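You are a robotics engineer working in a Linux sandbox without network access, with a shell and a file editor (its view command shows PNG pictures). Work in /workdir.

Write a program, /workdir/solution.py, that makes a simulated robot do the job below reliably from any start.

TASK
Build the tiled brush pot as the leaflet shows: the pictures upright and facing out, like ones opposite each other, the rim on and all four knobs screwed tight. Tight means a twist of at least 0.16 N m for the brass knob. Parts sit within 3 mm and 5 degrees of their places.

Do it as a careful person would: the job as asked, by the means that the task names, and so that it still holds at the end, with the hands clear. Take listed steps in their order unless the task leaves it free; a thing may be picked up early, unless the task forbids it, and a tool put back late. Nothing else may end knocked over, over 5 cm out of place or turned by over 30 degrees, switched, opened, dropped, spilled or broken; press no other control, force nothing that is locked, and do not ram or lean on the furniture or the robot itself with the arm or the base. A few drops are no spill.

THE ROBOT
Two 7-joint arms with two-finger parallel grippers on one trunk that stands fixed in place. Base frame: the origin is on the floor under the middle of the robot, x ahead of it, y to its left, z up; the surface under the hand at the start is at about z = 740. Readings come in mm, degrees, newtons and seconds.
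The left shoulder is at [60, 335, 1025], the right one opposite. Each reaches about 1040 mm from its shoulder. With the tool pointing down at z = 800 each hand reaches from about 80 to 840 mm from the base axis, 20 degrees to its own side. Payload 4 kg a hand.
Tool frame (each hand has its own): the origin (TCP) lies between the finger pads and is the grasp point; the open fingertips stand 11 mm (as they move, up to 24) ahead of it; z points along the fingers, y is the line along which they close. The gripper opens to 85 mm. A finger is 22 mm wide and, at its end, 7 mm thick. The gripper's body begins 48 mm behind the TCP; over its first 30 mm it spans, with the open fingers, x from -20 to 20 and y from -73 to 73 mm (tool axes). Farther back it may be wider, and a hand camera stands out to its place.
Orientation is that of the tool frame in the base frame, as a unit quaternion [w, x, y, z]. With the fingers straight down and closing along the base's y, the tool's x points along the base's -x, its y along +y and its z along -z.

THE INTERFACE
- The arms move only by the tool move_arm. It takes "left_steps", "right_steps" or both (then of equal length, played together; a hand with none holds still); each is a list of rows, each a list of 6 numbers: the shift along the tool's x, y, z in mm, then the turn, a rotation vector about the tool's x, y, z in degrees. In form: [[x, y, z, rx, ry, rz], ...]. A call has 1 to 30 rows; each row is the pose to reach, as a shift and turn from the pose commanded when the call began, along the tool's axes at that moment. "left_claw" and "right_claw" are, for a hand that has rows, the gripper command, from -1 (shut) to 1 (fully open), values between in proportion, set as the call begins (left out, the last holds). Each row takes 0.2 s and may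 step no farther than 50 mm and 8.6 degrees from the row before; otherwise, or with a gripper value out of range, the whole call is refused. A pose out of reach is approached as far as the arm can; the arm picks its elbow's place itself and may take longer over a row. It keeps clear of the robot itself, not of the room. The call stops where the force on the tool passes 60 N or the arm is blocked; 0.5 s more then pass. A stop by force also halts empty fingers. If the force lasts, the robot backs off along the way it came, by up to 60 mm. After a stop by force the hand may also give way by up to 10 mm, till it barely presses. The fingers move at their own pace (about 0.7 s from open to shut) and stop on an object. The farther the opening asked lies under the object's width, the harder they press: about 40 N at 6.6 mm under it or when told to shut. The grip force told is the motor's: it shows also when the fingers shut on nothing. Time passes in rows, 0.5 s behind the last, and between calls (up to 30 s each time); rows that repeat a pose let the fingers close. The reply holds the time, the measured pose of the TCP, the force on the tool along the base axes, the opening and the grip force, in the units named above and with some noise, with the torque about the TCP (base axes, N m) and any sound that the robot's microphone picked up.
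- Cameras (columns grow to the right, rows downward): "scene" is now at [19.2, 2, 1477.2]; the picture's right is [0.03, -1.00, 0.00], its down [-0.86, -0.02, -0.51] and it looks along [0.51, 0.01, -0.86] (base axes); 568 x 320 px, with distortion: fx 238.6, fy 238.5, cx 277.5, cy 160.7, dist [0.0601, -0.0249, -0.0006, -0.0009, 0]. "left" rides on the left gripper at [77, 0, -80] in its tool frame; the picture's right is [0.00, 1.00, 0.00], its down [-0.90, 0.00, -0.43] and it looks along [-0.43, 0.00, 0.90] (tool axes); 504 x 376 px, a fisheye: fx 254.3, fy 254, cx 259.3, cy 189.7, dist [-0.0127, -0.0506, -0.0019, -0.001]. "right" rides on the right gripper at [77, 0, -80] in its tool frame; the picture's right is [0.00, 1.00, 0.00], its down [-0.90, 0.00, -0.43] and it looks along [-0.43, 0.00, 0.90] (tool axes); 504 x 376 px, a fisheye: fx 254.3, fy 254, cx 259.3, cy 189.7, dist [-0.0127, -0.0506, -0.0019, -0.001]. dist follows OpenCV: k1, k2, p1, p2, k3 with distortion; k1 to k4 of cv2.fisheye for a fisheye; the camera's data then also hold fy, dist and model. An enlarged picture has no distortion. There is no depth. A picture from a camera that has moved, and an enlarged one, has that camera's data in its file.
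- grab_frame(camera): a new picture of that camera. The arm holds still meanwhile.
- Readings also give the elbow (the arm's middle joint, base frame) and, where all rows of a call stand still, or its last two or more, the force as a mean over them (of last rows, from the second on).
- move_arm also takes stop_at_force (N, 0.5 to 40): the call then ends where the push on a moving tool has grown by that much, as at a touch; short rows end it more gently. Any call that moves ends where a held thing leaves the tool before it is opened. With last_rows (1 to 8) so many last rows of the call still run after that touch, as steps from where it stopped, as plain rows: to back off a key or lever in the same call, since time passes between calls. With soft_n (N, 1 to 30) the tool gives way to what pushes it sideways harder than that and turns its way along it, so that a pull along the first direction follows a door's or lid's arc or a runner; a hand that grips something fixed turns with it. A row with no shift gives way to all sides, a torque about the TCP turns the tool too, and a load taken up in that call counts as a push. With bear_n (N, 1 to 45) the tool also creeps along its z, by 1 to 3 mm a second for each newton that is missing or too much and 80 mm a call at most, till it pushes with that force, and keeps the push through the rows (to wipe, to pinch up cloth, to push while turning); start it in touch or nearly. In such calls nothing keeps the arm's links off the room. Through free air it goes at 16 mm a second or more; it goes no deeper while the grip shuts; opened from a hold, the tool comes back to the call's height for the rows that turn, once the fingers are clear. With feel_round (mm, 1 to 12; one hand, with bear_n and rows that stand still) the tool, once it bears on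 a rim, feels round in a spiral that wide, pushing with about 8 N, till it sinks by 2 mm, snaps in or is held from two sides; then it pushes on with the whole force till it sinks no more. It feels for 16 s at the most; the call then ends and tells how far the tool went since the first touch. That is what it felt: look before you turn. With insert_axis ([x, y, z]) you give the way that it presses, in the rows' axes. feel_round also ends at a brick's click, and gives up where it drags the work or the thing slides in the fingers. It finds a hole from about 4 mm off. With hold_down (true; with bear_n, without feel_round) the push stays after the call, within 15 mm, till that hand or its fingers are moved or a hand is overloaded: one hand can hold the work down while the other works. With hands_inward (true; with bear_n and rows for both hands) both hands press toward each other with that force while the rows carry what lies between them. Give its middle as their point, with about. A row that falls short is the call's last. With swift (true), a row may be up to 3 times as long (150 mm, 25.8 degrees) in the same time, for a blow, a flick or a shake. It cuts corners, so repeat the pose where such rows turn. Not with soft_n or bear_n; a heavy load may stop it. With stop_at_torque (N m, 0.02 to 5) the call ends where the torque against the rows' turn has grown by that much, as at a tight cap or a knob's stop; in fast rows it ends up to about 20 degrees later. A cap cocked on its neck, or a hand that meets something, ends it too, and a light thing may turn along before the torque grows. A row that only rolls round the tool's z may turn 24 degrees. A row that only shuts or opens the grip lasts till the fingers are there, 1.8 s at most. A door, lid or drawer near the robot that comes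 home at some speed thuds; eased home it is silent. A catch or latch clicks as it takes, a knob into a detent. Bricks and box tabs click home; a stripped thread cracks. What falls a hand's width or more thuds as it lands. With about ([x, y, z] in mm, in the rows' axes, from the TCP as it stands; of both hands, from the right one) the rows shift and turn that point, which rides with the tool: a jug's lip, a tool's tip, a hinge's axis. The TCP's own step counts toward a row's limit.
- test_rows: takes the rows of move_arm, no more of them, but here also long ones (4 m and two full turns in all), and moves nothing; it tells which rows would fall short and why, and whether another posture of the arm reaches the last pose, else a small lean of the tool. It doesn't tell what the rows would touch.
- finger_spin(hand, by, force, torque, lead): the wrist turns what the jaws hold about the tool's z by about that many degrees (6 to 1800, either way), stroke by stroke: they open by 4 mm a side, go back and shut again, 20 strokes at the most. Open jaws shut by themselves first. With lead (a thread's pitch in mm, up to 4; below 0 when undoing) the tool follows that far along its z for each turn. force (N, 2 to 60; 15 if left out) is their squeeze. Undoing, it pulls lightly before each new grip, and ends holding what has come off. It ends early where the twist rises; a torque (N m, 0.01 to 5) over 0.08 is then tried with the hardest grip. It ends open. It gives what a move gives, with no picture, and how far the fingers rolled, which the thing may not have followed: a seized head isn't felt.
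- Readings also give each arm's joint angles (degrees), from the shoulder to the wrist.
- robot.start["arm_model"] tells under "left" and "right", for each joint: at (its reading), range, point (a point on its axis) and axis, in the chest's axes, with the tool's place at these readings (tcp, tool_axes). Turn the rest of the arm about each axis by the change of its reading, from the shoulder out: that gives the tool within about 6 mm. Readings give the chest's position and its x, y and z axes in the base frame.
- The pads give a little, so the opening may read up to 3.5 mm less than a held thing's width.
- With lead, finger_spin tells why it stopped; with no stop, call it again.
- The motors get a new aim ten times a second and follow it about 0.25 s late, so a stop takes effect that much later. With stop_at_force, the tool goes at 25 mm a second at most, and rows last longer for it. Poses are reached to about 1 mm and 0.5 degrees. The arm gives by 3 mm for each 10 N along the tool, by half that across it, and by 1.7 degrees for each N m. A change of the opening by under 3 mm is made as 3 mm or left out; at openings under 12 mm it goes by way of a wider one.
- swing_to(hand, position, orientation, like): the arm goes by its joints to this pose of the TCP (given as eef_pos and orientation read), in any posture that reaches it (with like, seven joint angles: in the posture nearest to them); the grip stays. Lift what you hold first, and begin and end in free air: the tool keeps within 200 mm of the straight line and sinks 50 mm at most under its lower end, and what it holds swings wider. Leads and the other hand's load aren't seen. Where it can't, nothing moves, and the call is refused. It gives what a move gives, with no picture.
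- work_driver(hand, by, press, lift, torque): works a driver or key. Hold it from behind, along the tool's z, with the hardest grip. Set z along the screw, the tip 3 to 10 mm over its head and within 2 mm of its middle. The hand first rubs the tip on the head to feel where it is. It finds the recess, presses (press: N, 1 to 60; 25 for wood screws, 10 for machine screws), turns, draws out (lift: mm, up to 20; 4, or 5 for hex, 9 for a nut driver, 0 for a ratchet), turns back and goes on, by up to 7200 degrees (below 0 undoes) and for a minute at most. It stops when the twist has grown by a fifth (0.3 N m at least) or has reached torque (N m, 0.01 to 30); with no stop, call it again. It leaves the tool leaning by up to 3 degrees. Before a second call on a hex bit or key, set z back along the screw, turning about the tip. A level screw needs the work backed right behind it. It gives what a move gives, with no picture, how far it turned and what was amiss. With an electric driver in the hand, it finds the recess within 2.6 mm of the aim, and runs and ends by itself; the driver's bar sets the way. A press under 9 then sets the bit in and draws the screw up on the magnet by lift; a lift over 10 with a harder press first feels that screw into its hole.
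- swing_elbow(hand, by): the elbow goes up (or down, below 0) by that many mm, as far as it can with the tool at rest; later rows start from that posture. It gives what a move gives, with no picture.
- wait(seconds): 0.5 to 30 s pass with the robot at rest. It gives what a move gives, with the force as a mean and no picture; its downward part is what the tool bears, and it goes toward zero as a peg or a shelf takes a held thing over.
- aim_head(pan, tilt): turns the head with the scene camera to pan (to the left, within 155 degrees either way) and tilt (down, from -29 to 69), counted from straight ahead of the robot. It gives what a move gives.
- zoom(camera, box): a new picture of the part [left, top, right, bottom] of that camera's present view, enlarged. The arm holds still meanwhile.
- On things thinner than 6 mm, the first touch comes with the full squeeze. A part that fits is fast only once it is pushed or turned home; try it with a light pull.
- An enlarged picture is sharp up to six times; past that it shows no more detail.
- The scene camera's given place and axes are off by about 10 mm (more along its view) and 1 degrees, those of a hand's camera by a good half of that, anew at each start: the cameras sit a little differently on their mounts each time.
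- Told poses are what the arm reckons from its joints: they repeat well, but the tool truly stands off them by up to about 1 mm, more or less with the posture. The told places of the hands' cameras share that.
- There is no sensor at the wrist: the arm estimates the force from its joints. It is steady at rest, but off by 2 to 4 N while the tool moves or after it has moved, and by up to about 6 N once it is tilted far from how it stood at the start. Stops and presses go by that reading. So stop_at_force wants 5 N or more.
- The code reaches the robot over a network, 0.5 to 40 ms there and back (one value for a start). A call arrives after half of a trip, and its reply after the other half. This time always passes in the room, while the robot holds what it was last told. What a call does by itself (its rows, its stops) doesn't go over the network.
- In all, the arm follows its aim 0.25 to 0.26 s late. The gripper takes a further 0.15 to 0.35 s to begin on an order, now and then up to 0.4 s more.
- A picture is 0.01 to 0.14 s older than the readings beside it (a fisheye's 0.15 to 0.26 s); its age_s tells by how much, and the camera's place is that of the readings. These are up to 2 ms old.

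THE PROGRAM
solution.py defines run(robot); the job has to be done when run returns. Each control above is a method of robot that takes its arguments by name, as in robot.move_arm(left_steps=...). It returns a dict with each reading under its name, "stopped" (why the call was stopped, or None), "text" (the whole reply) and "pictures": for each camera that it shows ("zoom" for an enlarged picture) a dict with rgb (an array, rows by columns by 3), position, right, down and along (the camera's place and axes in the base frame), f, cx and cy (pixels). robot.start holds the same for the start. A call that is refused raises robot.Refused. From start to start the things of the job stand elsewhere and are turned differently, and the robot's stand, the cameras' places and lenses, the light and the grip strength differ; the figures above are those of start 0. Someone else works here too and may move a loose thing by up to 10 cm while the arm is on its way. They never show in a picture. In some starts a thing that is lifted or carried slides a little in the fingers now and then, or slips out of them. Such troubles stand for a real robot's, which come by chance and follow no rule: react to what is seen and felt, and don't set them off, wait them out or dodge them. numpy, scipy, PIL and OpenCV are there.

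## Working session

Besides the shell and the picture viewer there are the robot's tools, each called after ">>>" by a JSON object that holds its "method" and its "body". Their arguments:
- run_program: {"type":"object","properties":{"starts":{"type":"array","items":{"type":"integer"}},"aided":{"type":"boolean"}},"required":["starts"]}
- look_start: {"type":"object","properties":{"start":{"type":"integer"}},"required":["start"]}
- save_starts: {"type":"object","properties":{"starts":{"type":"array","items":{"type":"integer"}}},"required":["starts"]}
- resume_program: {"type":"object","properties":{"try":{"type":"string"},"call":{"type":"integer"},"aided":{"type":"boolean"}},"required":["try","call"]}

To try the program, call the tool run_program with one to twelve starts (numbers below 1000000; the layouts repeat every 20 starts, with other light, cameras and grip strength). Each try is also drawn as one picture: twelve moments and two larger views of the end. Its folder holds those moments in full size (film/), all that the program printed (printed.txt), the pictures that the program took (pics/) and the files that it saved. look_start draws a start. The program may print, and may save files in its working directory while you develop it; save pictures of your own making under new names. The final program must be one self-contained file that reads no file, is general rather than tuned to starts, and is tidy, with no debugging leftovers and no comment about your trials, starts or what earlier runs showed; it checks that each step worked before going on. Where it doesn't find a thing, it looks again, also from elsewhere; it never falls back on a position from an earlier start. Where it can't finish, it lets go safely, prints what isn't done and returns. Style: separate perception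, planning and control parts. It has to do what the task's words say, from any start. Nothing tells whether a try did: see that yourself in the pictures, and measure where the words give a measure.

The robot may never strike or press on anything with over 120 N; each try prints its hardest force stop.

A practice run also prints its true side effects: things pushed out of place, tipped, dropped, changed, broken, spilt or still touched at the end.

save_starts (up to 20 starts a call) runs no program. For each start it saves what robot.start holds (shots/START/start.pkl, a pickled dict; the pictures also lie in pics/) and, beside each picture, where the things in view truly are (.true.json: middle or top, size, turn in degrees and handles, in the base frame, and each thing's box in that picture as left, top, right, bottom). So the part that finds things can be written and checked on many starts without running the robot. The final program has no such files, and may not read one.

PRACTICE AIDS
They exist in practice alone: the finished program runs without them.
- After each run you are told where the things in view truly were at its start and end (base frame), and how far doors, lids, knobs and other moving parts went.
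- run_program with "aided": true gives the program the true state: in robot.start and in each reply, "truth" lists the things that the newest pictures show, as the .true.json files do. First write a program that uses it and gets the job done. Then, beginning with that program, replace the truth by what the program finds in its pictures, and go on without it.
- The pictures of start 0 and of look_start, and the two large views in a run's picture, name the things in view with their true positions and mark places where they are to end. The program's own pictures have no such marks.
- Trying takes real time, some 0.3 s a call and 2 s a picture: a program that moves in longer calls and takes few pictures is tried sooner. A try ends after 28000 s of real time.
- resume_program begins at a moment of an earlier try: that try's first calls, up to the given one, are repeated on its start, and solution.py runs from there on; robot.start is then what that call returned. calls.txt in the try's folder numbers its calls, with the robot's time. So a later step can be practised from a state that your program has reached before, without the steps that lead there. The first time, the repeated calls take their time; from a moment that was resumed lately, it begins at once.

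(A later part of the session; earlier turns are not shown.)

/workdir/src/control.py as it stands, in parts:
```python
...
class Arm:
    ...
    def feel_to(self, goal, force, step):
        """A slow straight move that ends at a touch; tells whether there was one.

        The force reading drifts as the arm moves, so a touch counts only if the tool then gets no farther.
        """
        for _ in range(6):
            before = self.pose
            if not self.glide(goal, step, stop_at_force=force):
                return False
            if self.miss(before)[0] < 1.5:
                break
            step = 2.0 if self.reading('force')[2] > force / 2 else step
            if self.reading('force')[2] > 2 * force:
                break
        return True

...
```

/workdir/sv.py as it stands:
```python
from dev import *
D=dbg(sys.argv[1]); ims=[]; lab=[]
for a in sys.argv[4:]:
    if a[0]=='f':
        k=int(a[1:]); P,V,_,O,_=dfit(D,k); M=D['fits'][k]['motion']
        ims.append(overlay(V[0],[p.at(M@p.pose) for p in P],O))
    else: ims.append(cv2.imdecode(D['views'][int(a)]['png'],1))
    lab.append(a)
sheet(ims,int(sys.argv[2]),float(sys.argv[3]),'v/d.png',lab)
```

```bash
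cd /workdir; grep -v '^\S*       move_a' runs/012_start0/log.txt | awk -F'[][|]' '$2>=240 && $2<=600' | cut -c1-170 | grep -v '< \|> do_step' | head -150
```

```text
[241|341]    homed [ 0.   0.1 -0.3] ang [ 0.2  0.1 -0. ]
[248|347]    homed [ 0.7 -0.5  0.5] ang [ 0.   0.2 -0.5]
[252|350]    homed [-0.2 -0.1 -0.1] ang [-0.   0.4 -0.1]
[261|361]    homed [ 1.1  0.5 -0.3] ang [ 0.2 -0.1  0. ]
[268|367]    homed [0.9 0.1 0.6] ang [ 0.2 -0.3  0.1]
[275|379]   fit#68 follow_pot basex6 v53x1 s0.45 n903 d[-2.7 -1.8 -0.2] r[ 0.   0.  -1.3] vs truth [-1.2  0.5  0.7] yaw -89.9
[275|379]   fit#69 follow_pot basex1 v53x1 s0.42 n268 d[-0.2  0.   0. ] r[-0.  0. -0.] vs truth [-1.4  0.5  0.8] yaw -89.9
[276|379]   fit#70 check_load tilex1 v54x1 s0.33 n99 d[-1.8  0.4  3.3] r[0.5 1.1 0.1] vs truth [-2.2  1.3 -2.3] yaw -0.4
[277|380] > lower 
[281|383]    homed [-0.9  0.5 -0.2] ang [-0.1  0.   0.1]
[288|397]   fit#71 follow_pot basex6 v55x1 s0.44 n898 d[ 0.4 -0.3 -0.3] r[ 0.  -0.   0.1] vs truth [-1.   0.2  0.5] yaw -89.8
[288|397]   fit#72 follow_pot basex1 v55x1 s0.42 n268 d[-0.2  0.1 -0. ] r[-0. -0.  0.] vs truth [-1.2  0.2  0.5] yaw -89.8
[289|397]   fit#73 check_load tilex1 v56x1 s0.34 n134 d[-0.2 -0.1 -1.5] r[-0.5 -0.1  0.1] vs truth [-2.5  1.2 -3.7] yaw 0.3
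[290|398] > lower 
[294|402]    homed [0.4 0.6 0.5] ang [ 0.1 -0.1  0.1]
[298|414] PRINT Looking again: the tile does not go into its seat.
[298|414] > take_stock 
[311|440]       swing_ l 0 {} [ 329.8  520.4 1085.6] F [-0.6 -0.1 -0.2] w 45.9 j [-44   3  -9  96   0  80 144] 
[317|448]   fit#74 follow_pot basex6 v57x8 s0.45 n5925 d[ 0.3 -0.7 -0.1] r[0. 0. 0.] 
[317|448]   fit#75 follow_pot basex1 v57x8 s0.46 n1840 d[-0.3 -0.  -0.1] r[ 0.  0. -0.] 
[317|448]   fit#76 take_stock standx1 v57x8 s0.60 n1122 d[-1.   0.5 -0.5] r[ 0.  -0.  -0.5] 
[317|448]   fit#77 take_stock rackx1 v57x8 s0.49 n1158 d[ 0.9 -0.7 -0.1] r[ 0. -0. -0.] 
[317|448]   fit#78 take_stock rimx1 v57x8 s0.68 n1807 d[-0.2 -0.1 -0.2] r[ 0.  -0.  -1.4] 
[317|448] > inspect 
[319|456]   fit#79 locate tilex1 v65x1 s0.68 n80 d[ 2.5 -0.5 -1.6] r[-0.2 -0.5 -0.3] vs truth [ 1.3 -0.2 -2.2] yaw 179.7
[320|456]   fit#80 locate tilex1 v66x1 s0.16 n88 d[-4.7  1.7 -0.2] r[ 0.1 -0.  -1.6] vs truth [56.2  2.  -0.8] yaw 178.4
[321|456]   fit#81 locate tilex1 v67x1 s0.58 n92 d[ 2.4 -0.  -1.8] r[ 0.1 -1.1 -0.1] vs truth [ 1.2  0.3 -2.5] yaw 179.9
[321|456]   fit#82 take_stock knobx1 v57x8 s0.52 n501 d[1.1 0.6 0. ] r[ 0.  0. -0.] 
[321|456]   fit#83 take_stock knobx1 v57x8 s0.47 n616 d[ 1.7 -0.3  0.2] r[0. 0. 0.] 
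[321|456]   fit#84 take_stock knobx1 v57x8 s0.54 n429 d[ 3.4 -3.8  0.3] r[0. 0. 0.] 
[321|456]   fit#85 take_stock knobx1 v57x8 s0.63 n704 d[1.6 1.1 0.5] r[ 0.  -0.   0.1] 
[321|456] > mount 
[324|467]   fit#86 follow_pot basex6 v68x1 s0.44 n878 d[1.3 1.4 0.9] r[ 0.  -0.   0.2] vs truth [0.1 0.9 1.1] yaw -89.6
[324|467]   fit#87 follow_pot basex1 v68x1 s0.42 n269 d[-0.1 -0.2  0.7] r[-0.  -0.  -0.1] vs truth [-0.   0.7  1.8] yaw -89.7
[325|467]   fit#88 check_load tilex1 v69x1 s0.41 n87 d[ 0.2 -0.2  0.3] r[ 0.1 -0.1 -0. ] vs truth [-1.5  0.6 -3.2] yaw -0.4
[326|468] > lower 
[330|471]    homed [-0.5  0.   0.2] ang [0.1 0.2 0.3]
[336|484]   fit#89 follow_pot basex6 v70x1 s0.43 n875 d[-0.2 -0.9 -0.9] r[0.  0.  0.5] vs truth [-0.2  0.8  1. ] yaw -90.3
[336|484]   fit#90 follow_pot basex1 v70x1 s0.41 n269 d[-0.2  0.1 -0.1] r[-0.  0. -0.] vs truth [-0.5  0.9  0.9] yaw -90.3
[337|484]   fit#91 check_load tilex1 v71x1 s0.35 n134 d[0.5 0.  2.6] r[0.  0.5 0.1] vs truth [-0.8  0.8 -1. ] yaw 0.3
[338|485] > lower 
[342|489]    homed [ 1.4 -0.1  0.3] ang [-0.3 -0.3  0.1]
[349|501]   fit#92 mount tilex1 v72x1 s0.80 n61 d[0.7 0.  0.3] r[-0.  -0.  -0.2] vs truth [-0.6  0.8 -0.3] yaw 0.5
[349|501] > pick ('right', 'tile', array([ 618.8, -215.3,  750.3]), 0, 'tilt', 0)
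[353|506]   fit#93 locate tilex1 v73x1 s0.56 n112 d[-2.6  1.3  1.2] r[0.1 0.6 0.3] vs truth [-1.3  1.1 -1. ] yaw 0.1
[357|512] > mount 
[361|520]   fit#94 follow_pot basex7 v74x1 s0.40 n893 d[ 0.1 -0.4 -0.3] r[0.  0.  0.2] vs truth [-0.4  0.4  0.6] yaw -90.1
[361|520]   fit#95 follow_pot basex1 v74x1 s0.41 n263 d[-0.   0.2  0.2] r[ 0.1 -0.  -0.1] vs truth [-0.4  0.6  0.8] yaw -90.2
[362|520]   fit#96 check_load tilex1 v75x1 s0.61 n85 d[-0.8  1.4  1. ] r[0.3 0.1 0.4] vs truth [-1.   0.4  0.5] yaw 0.1
[363|521] > lower 
[367|525]    homed [ 0.2 -0.1  0.8] ang [-0.1  0.   0.2]
[374|537]   fit#97 mount tilex1 v76x1 s0.82 n30 d[ 0.1 -0.   0.1] r[-0.   0.  -0.1] vs truth [-1.1 -0.1 -0.6] yaw -0.3
[374|537] > pick ('right', 'tile', array([ 495.2, -214.7,  750. ]), 2, 'tilt', 0)
[378|542]   fit#98 locate tilex1 v77x1 s0.65 n94 d[-2.4 -0.7  0.7] r[-0.8  1.1  0.3] vs truth [-0.2 -0.4 -1.8] yaw 0.2
[382|548] > mount 
[386|552]   fit#99 follow_pot basex8 v78x1 s0.32 n901 d[-0.1  0.3 -0.5] r[0.  0.  0.1] vs truth [-0.5  0.9  0.3] yaw -90.2
[386|552]   fit#100 follow_pot basex1 v78x1 s0.35 n240 d[-0.3 -0.4 -0. ] r[0.  0.1 0.1] vs truth [-0.8  0.5  0.3] yaw -90.1
[387|552]   fit#101 check_load tilex1 v79x1 s0.49 n87 d[-0.8  1.   1.1] r[ 0.6 -0.   0.2] vs truth [-0.4  0.5 -0.2] yaw 0.1
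[388|553] > lower 
[389|555]    homed [ 0.4 -0.3  0.3] ang [-0.1 -0.2 -0.4]
[396|567]   fit#102 mount tilex1 v80x1 s0.81 n29 d[ 0.  -0.   0.1] r[-0.  0. -0.] vs truth [-0.8  0.3 -1.1] yaw -0.1
[396|567] > pick ('left', 'rim', array([509.8, 335.9, 739.8]), 0, 'tilt', 0)
[400|577]   fit#103 locate rimx1 v81x1 s0.77 n296 d[0.6 0.9 0.3] r[-0.  0. -0.] vs truth [-0.6  0.7  0.2] yaw 179.6
[404|584] > mount 
[408|589]   fit#104 follow_pot basex9 v82x1 s0.22 n725 d[ 1.1 -2.9  0.3] r[-0.  -0.  -0.4] vs truth [ 0.3 -2.4  0.6] yaw -90.5
[408|589] PRINT Looking again: the pot is not where it was.
[408|589] > take_stock 
[425|613]   fit#105 follow_pot basex9 v83x8 s0.23 n5498 d[-0.3 -2.6  0. ] r[0.  0.  0.1] 
[425|613]   fit#106 take_stock standx1 v83x8 s0.61 n1081 d[-1.   0.5 -0.4] r[-0.  -0.  -0.5] 
[425|613]   fit#107 take_stock rackx1 v83x8 s0.59 n1018 d[-0.1 -0.8 -0.3] r[-0.   0.   0.2] 
[425|613]   fit#108 take_stock knobx1 v83x8 s0.54 n503 d[0.8 2.6 0.3] r[ 0.  0. -0.] 
[425|613]   fit#109 take_stock knobx1 v83x8 s0.55 n499 d[3.2 0.2 0.3] r[ 0.  0. -0.] 
[425|613]   fit#110 take_stock knobx1 v83x8 s0.56 n412 d[ 1.4 -0.2  0. ] r[0.  0.  0.1] 
[425|613]   fit#111 take_stock knobx1 v83x8 s0.60 n572 d[1.2 1.1 0.6] r[ 0.  -0.  -0.1] 
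[425|613] > mount 
[428|628]   fit#112 follow_pot basex9 v91x1 s0.31 n740 d[ 0.5 -0.1  0.4] r[ 0.1 -0.   0.7] vs truth [0.5 0.9 0.9] yaw -90.3
[428|628]   fit#113 follow_pot basex1 v91x1 s0.50 n208 d[0.1 0.1 0.1] r[ 0.1 -0.  -0.1] vs truth [0.6 1.1 1. ] yaw -90.4
[429|628]   fit#114 check_load rimx1 v92x1 s0.69 n246 d[-0.   0.8  0.4] r[ 0.1  0.1 -0.1] vs truth [0.1 0.2 0.1] yaw 179.7
[430|629] > lower 
[431|630]    homed [-0.  -0.2 -0.4] ang [ 0.3 -0.3  0.1]
[438|640]   fit#115 mount rimx1 v93x1 s0.62 n276 d[ 0.1 -0.5 -0.5] r[-0.2  0.3 -0.1] vs truth [-0.4  0.3  0. ] yaw 179.5
[438|640] > pick ('left', 'knob', array([579.2,  49.1, 740.6]), 1, 'tilt', 0)
[442|648]   fit#116 locate knobx1 v94x1 s0.48 n108 d[-0.4  0.5  0.6] r[ 0.  0. -0.] vs truth [-1.2  0.6  1.2] yaw 53.9
[446|654] > mount 
[449|657]   fit#117 follow_pot basex10 v95x1 s0.36 n698 d[-0.  -0.2 -0.4] r[ 0.   0.1 -0. ] vs truth [0.6 0.9 0.6] yaw -90.4
[449|657]   fit#118 follow_pot basex1 v95x1 s0.40 n238 d[-0.3 -0.  -0.1] r[-0.  0.  0.] vs truth [0.3 0.9 0.6] yaw -90.4
[450|657]   fit#119 check_load knobx1 v96x1 s0.47 n93 d[-1.6  0.6 -1.8] r[ 0.1  0.1 -0.1] vs truth [-3.3  1.3 -0.5] yaw 54.2
[451|659] > lower 
[455|662]    homed [ 0.1 -0.8 -0.2] ang [ 0.2  0.1 -0. ]
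[459|666]    homed [ 0.3 -0.1 -0.8] ang [ 0.1 -0.1 -0. ]
[463|671]    homed [ 0.3 -0.1  0.1] ang [ 0.4  0.3 -0. ]
[469|677]    homed [-0.  -0.3  0.8] ang [-0.4 -0.3 -0.1]
[473|681]    homed [-0.2 -0.3 -0. ] ang [ 0.1 -0.2  0. ]
[477|686]    homed [-0.1  0.3 -0.3] ang [-0.1  0.1  0.2]
[481|690]    homed [ 0.3 -0.1  0.1] ang [-0.1  0.   0.3]
[487|696]   fit#120 follow_pot basex10 v97x1 s0.40 n694 d[ 0.3 -0.3  0.2] r[ 0.   0.1 -0.1] vs truth [0.6 0.6 0.8] yaw -90.5
[487|696]   fit#121 follow_pot basex1 v97x1 s0.40 n226 d[-0.2  0.1  0.1] r[-0.  -0.   0.1] vs truth [0.3 0.7 0.9] yaw -90.4
[488|696]   fit#122 check_load knobx1 v98x1 s0.46 n93 d[0.1 0.  0.4] r[ 0.2  0.7 -0. ] vs truth [-3.5  0.6 -0.7] yaw 54.6
[489|698] > lower 
[491|699]    homed [ 0.2 -0.2  0.4] ang [ 0.4  0.3 -0. ]
[495|704]    homed [ 0.2 -0.2  0.1] ang [-0.1 -0.  -0. ]
[502|710]    homed [ 1.3 -0.4  0.6] ang [ 0.1 -0.1 -0. ]
[509|717]    homed [ 0.1 -0.4  0.3] ang [-0.3  0.1  0.1]
[513|722]    homed [ 0.1 -0.3 -0.1] ang [ 0.5 -0.1  0.3]
[520|728]    homed [-0.8  0.6  0. ] ang [ 0.2 -0.4 -0.3]
[527|734]    homed [-0.4  0.2 -0.5] ang [-0.  -0.2 -0.2]
[533|740]   fit#123 follow_pot basex10 v99x1 s0.39 n693 d[-0.2 -0.  -0.1] r[ 0.   0.1 -0.1] vs truth [0.2 0.7 0.8] yaw -90.5
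[533|740]   fit#124 follow_pot basex1 v99x1 s0.41 n240 d[-0.2  0.   0. ] r[-0. -0.  0.] vs truth [-0.1  0.7  0.8] yaw -90.5
[534|740]   fit#125 check_load knobx1 v100x1 s0.44 n94 d[-0.2  0.  -0.1] r[ 0.2  0.4 -0.1] vs truth [-3.1  0.6 -0.5] yaw 55.3
[535|742] > lower 
[536|743]    homed [-0.1  0.3 -0.2] ang [ 0.2  0.1 -0.1]
[543|750]    homed [-0.2 -0.5  0.4] ang [-0.4  0.2  0.4]
[550|756]    homed [-0.6  1.  -1.6] ang [0.2 0.3 0. ]
[554|761]    homed [ 0.1  0.3 -0.6] ang [-0.1 -0.3 -0.1]
[558|765]    homed [-0.1  0.1  0.2] ang [ 0.4 -0.3  0.1]
[565|772]    homed [-0.6  0.  -0.2] ang [ 0.2 -0.1 -0. ]
[569|776]    homed [0.3 0.1 0.4] ang [ 0.2 -0.  -0.4]
[573|781] PRINT Looking again: the knob does not go into its seat.
[573|781] > take_stock 
[590|805]   fit#126 follow_pot basex10 v101x8 s0.43 n4221 d[-0.2 -0.2 -0.2] r[-0.  0.  0.] 
[590|805]   fit#127 follow_pot basex1 v101x8 s0.45 n1617 d[-0.3 -0.1  0. ] r[-0.  -0.   0.1] 
[590|805]   fit#128 take_stock standx1 v101x8 s0.58 n1122 d[-0.9  0.6 -0.2] r[-0.  -0.  -0.5] 
[590|805]   fit#129 take_stock rackx1 v101x8 s0.61 n1179 d[-0.2 -0.7 -0.4] r[ 0.  -0.   0.2] 
[590|805]   fit#130 take_stock knobx1 v101x8 s0.54 n501 d[0.9 2.8 0.1] r[ 0.  0. -0.] 
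[590|805]   fit#131 take_stock knobx1 v101x8 s0.58 n618 d[1.1 2.2 0.2] r[0.  0.  0.1] 
[590|805]   fit#132 take_stock knobx1 v101x8 s0.60 n471 d[ 3.1 -2.2  0.2] r[0. 0. 0.] 
[590|805] > mount 
[593|817]   fit#133 follow_pot basex10 v109x1 s0.37 n817 d[ 0.9  0.  -0.1] r[-0.   0.   0.2] vs truth [0.3 0.4 0.6] yaw -90.2
[593|817]   fit#134 follow_pot basex1 v109x1 s0.39 n247 d[-0.4 -0.5  0.2] r[-0.   0.  -0.2] vs truth [-0.1 -0.2  0.8] yaw -90.4
[594|817]   fit#135 check_load knobx1 v110x1 s0.46 n92 d[0.1 0.2 0.3] r[ 0.2 -0.5 -0.1] vs truth [ 2.8  1.  -0.6] yaw 56.6
[595|819] > lower 
[596|820]    homed [-0.2 -0.1 -0.3] ang [-0.2 -0.2 -0.1]
```

View /workdir/runs/012_start0/film.png

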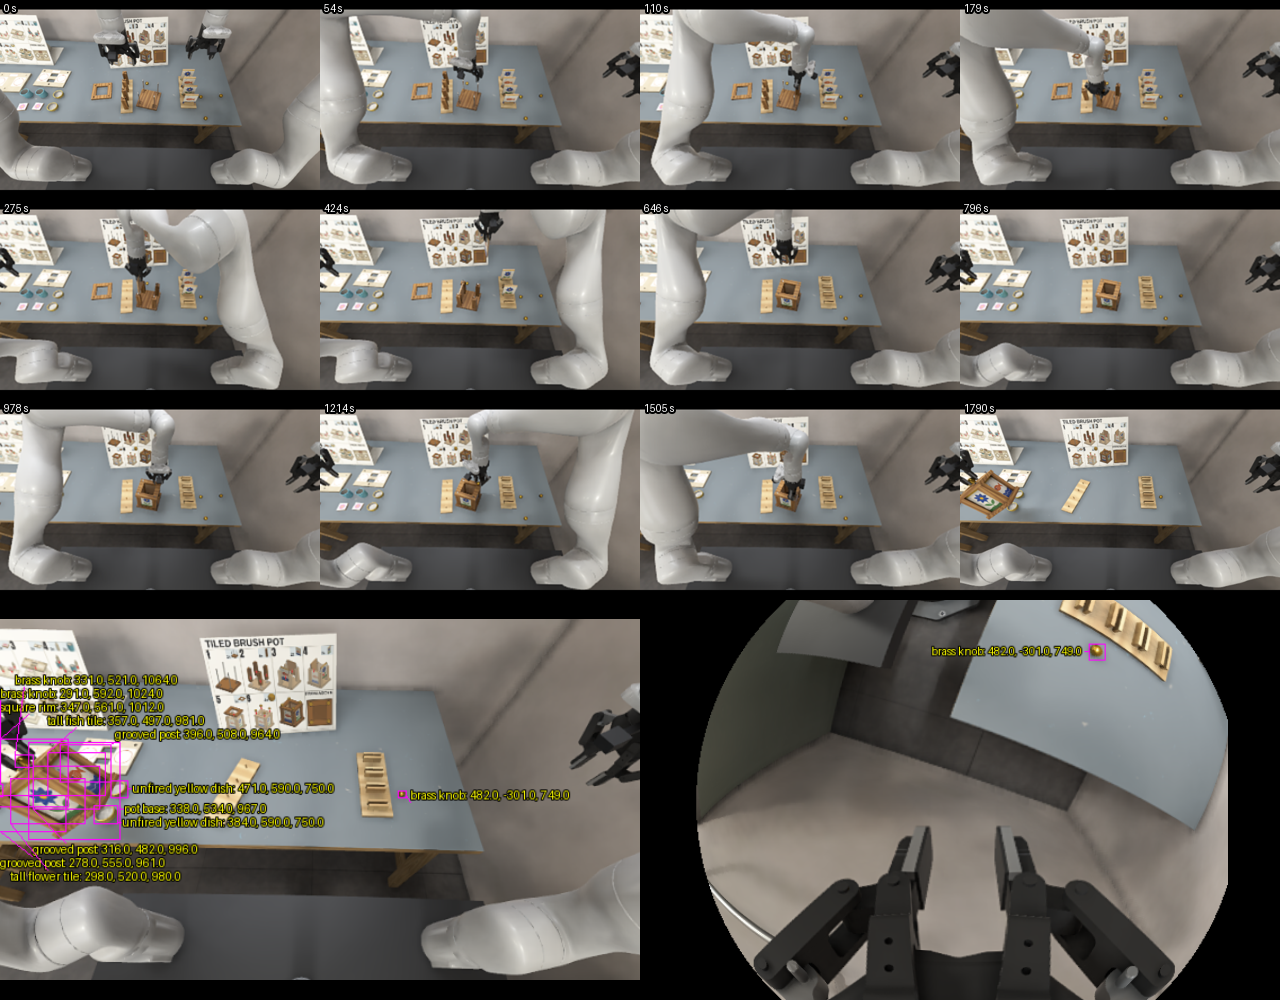

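```bash
cd /workdir; L=runs/012_start0/log.txt; awk -F'[][|]' '$2>=200 && $2<=298' $L | cut -c1-165 | sed 's/       / /; s/stop_at_force/saf/; s/ j \[.*\]//'
```

```text
[200|288] move_a r 19 {'saf': 6.0} [461.1  75.5 858.6] F [ 1.4  1.1 -1. ] w 6.7 
[201|290] move_a r 8 {'saf': 6.0} [460.5  76.6 847.8] F [-0.7 -2.1  2.6] w 6.7 
[201|290] < lower False
[202|293] move_a r 13 {} [460.9  75.5 982.2] F [ 0.6 -3.4 -0.9] w 6.7 
[203|294] move_a r 3 {} [460.6  76.1 983.6] F [ 0.8 -1.7 -0.7] w 6.7 
[204|294]   fit#60 follow_pot basex5 v47x1 s0.40 n871 d[-0.1  0.4 -0. ] r[ 0.   0.  -0.3] vs truth [-0.4  1.   0.6] yaw -89.7
[204|294]   fit#61 follow_pot basex1 v47x1 s0.43 n283 d[ 0.5 -0.1  0.5] r[ 0.  -0.   0.2] vs truth [0.2 0.9 1.1] yaw -89.5
[205|294]   fit#62 check_load tilex1 v48x1 s0.41 n85 d[0.6 0.  2. ] r[-0.1  0.3  0.1] vs truth [-1.7  0.9 -1.7] yaw -0.2
[206|295] move_a r 1 {} [460.6  76.4 982.4] F [ 0.1 -2.  -1.5] w 6.7 
[206|295] > lower 
[207|297] move_a r 4 {} [460.4  75.7 952.7] F [ 0.2 -2.4  0.1] w 6.7 
[207|297]    homed [0.3 0.1 0.2] ang [ 0.3 -0.2 -0.1]
[208|298] move_a r 7 {'saf': 6.0} [460.2  76.5 942.6] F [ 0.6 -1.3 -0.4] w 6.7 
[209|303] move_a r 18 {'saf': 6.0} [460.1  76.6 857.5] F [ 0.2 -2.3 -2.2] w 6.7 
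[210|305] move_a r 8 {'saf': 6.0} [460.8  76.1 847.8] F [ 0.2 -0.7  0.8] w 6.7 STOP
[211|306] move_a r 3 {'saf': 6.0} [460.9  76.3 847.8] F [ 0.6 -0.6  0.7] w 6.7 STOP
[211|306] < lower True
[212|308] move_a r 1 {'right_claw': -0.2941176470588235} [460.9  75.6 847.9] F [ 0.  -0.7  1.4] w 30.0 
[213|309] move_a r 6 {} [460.4  75.9 902.3] F [-0.5 -0.9 -0.8] w 30.0 
[214|309]   fit#63 mount tilex1 v49x1 s0.87 n41 d[ 0.6 -0.4 -0. ] r[ 0.  0. -0.] vs truth [-1.   0.6 -0.5] yaw 0.5
[214|309] < mount 
[214|309] < do_step 
[214|309] > do_step ('tile', 'fish', [3])
[214|309] > pick ('right', 'tile', array([ 557. , -215. ,  750.2]), 3, 'tilt', 0)
[215|310] move_a r 1 {} [461.   75.8 932.5] F [-0.9 -2.2 -0.7] w 30.0 
[216|313] move_a r 12 {} [ 555.9 -215.1  930.4] F [ 0.4 -1.9  0.8] w 30.0 
[217|314] move_a r 5 {} [ 555.6 -215.1  896.2] F [-0.9 -3.5  0.5] w 30.0 
[218|314]   fit#64 locate tilex1 v50x1 s0.61 n94 d[-2.4  1.5  0.7] r[0.1 0.6 0.3] vs truth [-1.   1.6 -1.6] yaw 0.1
[219|315] move_a r 1 {} [ 554.4 -212.7  881.6] F [ 1.1 -2.7  0.7] w 30.0 
[220|318] move_a r 9 {'saf': 8.0} [ 554.  -213.4  843. ] F [ 0.7 -1.3  0.4] w 30.0 
[221|319] move_a r 1 {'right_claw': -1.0} [ 554.2 -213.7  843. ] F [-0.2 -2.8 -0.3] w 6.7 
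[222|320] move_a r 5 {} [ 554.8 -213.9  883.6] F [ 0.5 -2.7 -0.5] w 6.7 
[222|320] < pick True
[222|320] > mount 
[223|322] move_a r 4 {} [ 554.4 -214.3  998.1] F [-0.3 -2.3 -0.9] w 6.7 
[224|325] move_a r 12 {} [445.  -10.5 998.8] F [ 0.1 -0.7 -0.5] w 6.7 
[225|326] move_a r 3 {} [445.  -12.2 982.6] F [-0.1 -2.3 -0.1] w 6.7 
[226|326]   fit#65 follow_pot basex6 v51x1 s0.40 n869 d[-0.6 -0.3 -0.4] r[-0.   0.  -0.1] vs truth [-0.4  0.6  0.7] yaw -89.6
[226|326]   fit#66 follow_pot basex1 v51x1 s0.45 n270 d[-0.1 -0.3  0.3] r[-0.1  0.   0. ] vs truth [-0.5  0.3  0.9] yaw -89.6
[227|326]   fit#67 check_load tilex1 v52x1 s0.30 n98 d[ 3.1  0.  -4.3] r[-1.  -3.8  0.1] vs truth [ 1.6  0.2 -5.3] yaw -0.6
[228|327] move_a r 1 {} [443.  -12.  987.2] F [-0.4 -3.2 -1.3] w 6.7 
[228|327] > lower 
[229|328] move_a r 5 {} [443.6 -12.9 955.7] F [ 0.3 -1.3 -0.2] w 6.7 
[230|329] move_a r 1 {} [443.9 -13.1 957.8] F [-0.3 -1.3 -1.2] w 6.7 
[230|329]    homed [0.2 0.  0.9] ang [ 0.2  0.1 -0. ]
[231|331] move_a r 7 {'saf': 6.0} [443.9 -13.  947.2] F [-1.1 -2.1 -0.1] w 6.7 
[232|332] move_a r 18 {'saf': 6.0} [444.7 -12.6 945.7] F [ 1.  -0.5  0.3] w 6.7 STOP
[233|333] move_a r 18 {'saf': 6.0} [443.7 -12.6 945.4] F [ 0.5 -2.   0.2] w 6.7 STOP
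[234|334] move_a r 1 {} [443.3 -12.7 950.5] F [-0.5 -4.3  0.5] w 6.7 
[235|335] move_a r 1 {} [444.6 -12.6 949. ] F [ 1.  -0.8 -0.9] w 6.7 
[235|335]    homed [-0.  -0.1 -0.4] ang [-0.3 -0.  -0. ]
[236|336] move_a r 6 {'saf': 6.0} [445.6 -13.1 945.6] F [ 1.5 -0.2 -0.2] w 6.7 STOP
[237|338] move_a r 5 {'saf': 6.0} [445.2 -13.7 945.5] F [ 0.3 -2.5 -0.2] w 6.7 STOP
[238|339] move_a r 1 {} [444.4 -13.7 950.4] F [ 0.4 -2.8 -0.5] w 6.7 
[239|339] move_a r 1 {} [443.3 -12.3 949.7] F [ 1.3 -2.8 -1.6] w 6.7 
[240|340] move_a r 1 {} [443.1 -12.2 949.5] F [ 1.3 -1.8 -1.4] w 6.7 
[241|341] move_a r 1 {} [442.8 -12.8 949.2] F [ 0.2 -1.6 -2.1] w 6.7 
[241|341]    homed [ 0.   0.1 -0.3] ang [ 0.2  0.1 -0. ]
[242|342] move_a r 6 {'saf': 6.0} [442.5 -12.4 945.5] F [ 0.8 -1.2  1.1] w 6.7 STOP
[243|344] move_a r 4 {'saf': 6.0} [442.3 -12.7 945.5] F [ 1.  -3.   0.9] w 6.7 STOP
[244|344] move_a r 1 {} [440.6 -12.9 950.6] F [ 0.5 -2.3 -0.4] w 6.7 
[245|345] move_a r 1 {} [443.8 -12.2 949.8] F [-1.6 -2.8  1.6] w 6.7 
[246|346] move_a r 1 {} [444.6 -11.9 949.8] F [-2.8 -4.8  3. ] w 6.7 
[247|346] move_a r 1 {} [444.7 -12.2 949.8] F [-2.3 -7.6  2.1] w 6.7 
[248|347] move_a r 1 {} [444.9 -12.1 950. ] F [-0.9 -6.6  1.4] w 6.7 
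[248|347]    homed [ 0.7 -0.5  0.5] ang [ 0.   0.2 -0.5]
[249|348] move_a r 7 {'saf': 6.0} [443.9 -12.4 949.6] F [ 0.3 -4.3 -0.4] w 7.0 STOP
[250|349] move_a r 1 {} [442.7 -10.2 955. ] F [-1.1 -2.9 -1.1] w 6.7 
[251|350] move_a r 1 {} [443.1 -14.  953.8] F [ 0.3 -1.4 -0.3] w 6.7 
[252|350] move_a r 1 {} [443.9 -14.  953.5] F [-0.9 -2.9 -1.1] w 6.7 
[252|350]    homed [-0.2 -0.1 -0.1] ang [-0.   0.4 -0.1]
[253|352] move_a r 6 {'saf': 6.0} [443.8 -13.7 943.6] F [-0.2 -3.  -0.4] w 6.7 
[254|355] move_a r 18 {'saf': 6.0} [443.1 -14.  901.2] F [ 0.  -2.  -0.8] w 6.7 STOP
[255|356] move_a r 9 {'saf': 6.0} [443.6 -13.9 899.5] F [ 0.6 -0.7 -3.2] w 6.7 STOP
[256|357] move_a r 9 {'saf': 6.0} [443.6 -13.8 899.7] F [ 0.4 -2.9 -0.8] w 6.7 STOP
[257|358] move_a r 1 {} [443.2 -14.1 904.7] F [-0.3 -2.2 -2.7] w 6.7 
[258|359] move_a r 1 {} [444.1 -13.7 904. ] F [-3.8 -2.9  0.4] w 6.7 
[259|359] move_a r 1 {} [445.1 -14.1 903. ] F [-3.8 -5.3  1.5] w 6.7 
[260|360] move_a r 1 {} [445.5 -13.9 903. ] F [-1.8 -4.5 -1.1] w 6.7 
[261|361] move_a r 1 {} [446.4 -12.9 903.4] F [-0.8 -4.7 -1. ] w 6.7 
[261|361]    homed [ 1.1  0.5 -0.3] ang [ 0.2 -0.1  0. ]
[262|362] move_a r 6 {'saf': 6.0} [446.  -12.8 899.8] F [-2.1 -3.8 -1.6] w 6.7 STOP
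[263|364] move_a r 5 {'saf': 6.0} [446.7 -12.1 898.7] F [-1.2 -3.1 -2.9] w 6.7 STOP
[264|364] move_a r 1 {} [446.6 -11.2 904.3] F [-0.5 -4.6 -2.1] w 6.7 
[265|365] move_a r 1 {} [443.9 -12.3 904.3] F [ 4.2 -3.2  0.9] w 6.7 
[266|366] move_a r 1 {} [442.4 -12.3 903.7] F [ 4.7 -3.6  1.3] w 6.7 
[267|367] move_a r 1 {} [442.4 -12.4 903.5] F [ 5.2 -4.   3.1] w 7.0 
[268|367] move_a r 1 {} [442.3 -12.7 903.3] F [ 3.7 -3.4  3. ] w 6.7 
[268|367]    homed [0.9 0.1 0.6] ang [ 0.2 -0.3  0.1]
[269|369] move_a r 7 {'saf': 6.0} [441.5 -12.4 895.4] F [ 2.4 -3.8  7.9] w 6.7 
[270|371] move_a r 8 {'saf': 6.0} [440.3 -12.1 860. ] F [ 0.4 -4.3  5. ] w 7.0 
[271|374] move_a r 7 {'saf': 6.0} [440.1 -12.2 848.8] F [ 1.5 -1.1 -0.4] w 6.7 STOP
[272|374] move_a r 1 {'saf': 6.0} [440.1 -12.3 848.8] F [-0.1  0.8 -0.6] w 6.7 
[272|374] < lower False
[273|378] move_a r 13 {} [445.3 -13.5 986.8] F [-1.4 -0.9 -1.1] w 6.7 
[274|379] move_a r 3 {} [443.8 -11.9 986.3] F [-0.1 -2.5 -1.6] w 6.7 
[275|379]   fit#68 follow_pot basex6 v53x1 s0.45 n903 d[-2.7 -1.8 -0.2] r[ 0.   0.  -1.3] vs truth [-1.2  0.5  0.7] yaw -89.9
[275|379]   fit#69 follow_pot basex1 v53x1 s0.42 n268 d[-0.2  0.   0. ] r[-0.  0. -0.] vs truth [-1.4  0.5  0.8] yaw -89.9
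[276|379]   fit#70 check_load tilex1 v54x1 s0.33 n99 d[-1.8  0.4  3.3] r[0.5 1.1 0.1] vs truth [-2.2  1.3 -2.3] yaw -0.4
[277|380] move_a r 1 {} [440.  -14.7 983.9] F [ 0.3 -1.9 -1.3] w 6.7 
[277|380] > lower 
[278|381] move_a r 5 {} [440.7 -14.9 953.6] F [ 1.  -3.2 -0.9] w 6.7 
[279|382] move_a r 1 {} [440.8 -13.7 953.1] F [ 0.2 -4.2 -0.7] w 6.7 
[280|383] move_a r 1 {} [441.1 -14.8 953.7] F [ 1.3 -3.6 -1.3] w 6.7 
[281|383] move_a r 1 {} [439.8 -13.7 953.3] F [-0.2 -2.5 -0.6] w 6.7 
[281|383]    homed [-0.9  0.5 -0.2] ang [-0.1  0.   0.1]
[282|385] move_a r 6 {'saf': 6.0} [440.7 -14.5 943.3] F [ 0.6 -1.  -0.1] w 6.7 
[283|389] move_a r 18 {'saf': 6.0} [440.9 -14.1 859.4] F [ 0.3  0.2 -0.6] w 6.7 
[284|392] move_a r 9 {'saf': 6.0} [440.8 -13.8 847.9] F [-0.8 -2.4 -0.2] w 6.7 STOP
[285|393] move_a r 3 {'saf': 6.0} [440.7 -14.2 847.9] F [-1.3 -1.5  0.2] w 6.7 STOP
[285|393] < lower False
[286|396] move_a r 13 {} [440.1 -15.9 983.5] F [ 1.  -2.7 -0.6] w 6.7 
[287|397] move_a r 3 {} [440.9 -13.9 983.4] F [ 0.1 -2.2 -1.1] w 6.7 
[288|397]   fit#71 follow_pot basex6 v55x1 s0.44 n898 d[ 0.4 -0.3 -0.3] r[ 0.  -0.   0.1] vs truth [-1.   0.2  0.5] yaw -89.8
[288|397]   fit#72 follow_pot basex1 v55x1 s0.42 n268 d[-0.2  0.1 -0. ] r[-0. -0.  0.] vs truth [-1.2  0.2  0.5] yaw -89.8
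[289|397]   fit#73 check_load tilex1 v56x1 s0.34 n134 d[-0.2 -0.1 -1.5] r[-0.5 -0.1  0.1] vs truth [-2.5  1.2 -3.7] yaw 0.3
[290|398] move_a r 1 {} [440.9 -15.2 984.8] F [-0.6 -0.9 -0.9] w 6.7 
[290|398] > lower 
[291|400] move_a r 5 {} [441.7 -14.5 954.4] F [-0.2 -1.5  0.2] w 6.7 
[292|401] move_a r 1 {} [440.8 -14.6 955.2] F [-0.9 -1.8 -0.6] w 6.7 
[293|401] move_a r 1 {} [441.6 -15.4 954.3] F [-0.6 -2.3 -0.2] w 6.7 
[294|402] move_a r 1 {} [441.4 -14.3 955.2] F [ 0.3 -3.   0.2] w 6.7 
[294|402]    homed [0.4 0.6 0.5] ang [ 0.1 -0.1  0.1]
[295|404] move_a r 7 {'saf': 6.0} [440.7 -14.9 944.7] F [-0.1 -1.7 -0.5] w 6.7 
[296|408] move_a r 18 {'saf': 6.0} [441.1 -15.1 859.5] F [ 0.2 -3.1 -0.8] w 6.7 
[297|410] move_a r 8 {'saf': 6.0} [440.8 -14.3 847.8] F [-0.6 -2.   4.1] w 6.7 
[297|410] < lower False
[298|414] move_a r 13 {} [441.6 -15.1 983.7] F [ 1.5 -2.6 -2.3] w 6.7 
[298|414] PRINT Looking again: the tile does not go into its seat.
[298|414] > take_stock 
```

```bash
cd /workdir; python sv.py 012_start0 4 0.9 f66 f67 f70 f73 f88 f91 f104 f112 f116 f119 f122 f135
```

```text
(no output)
```

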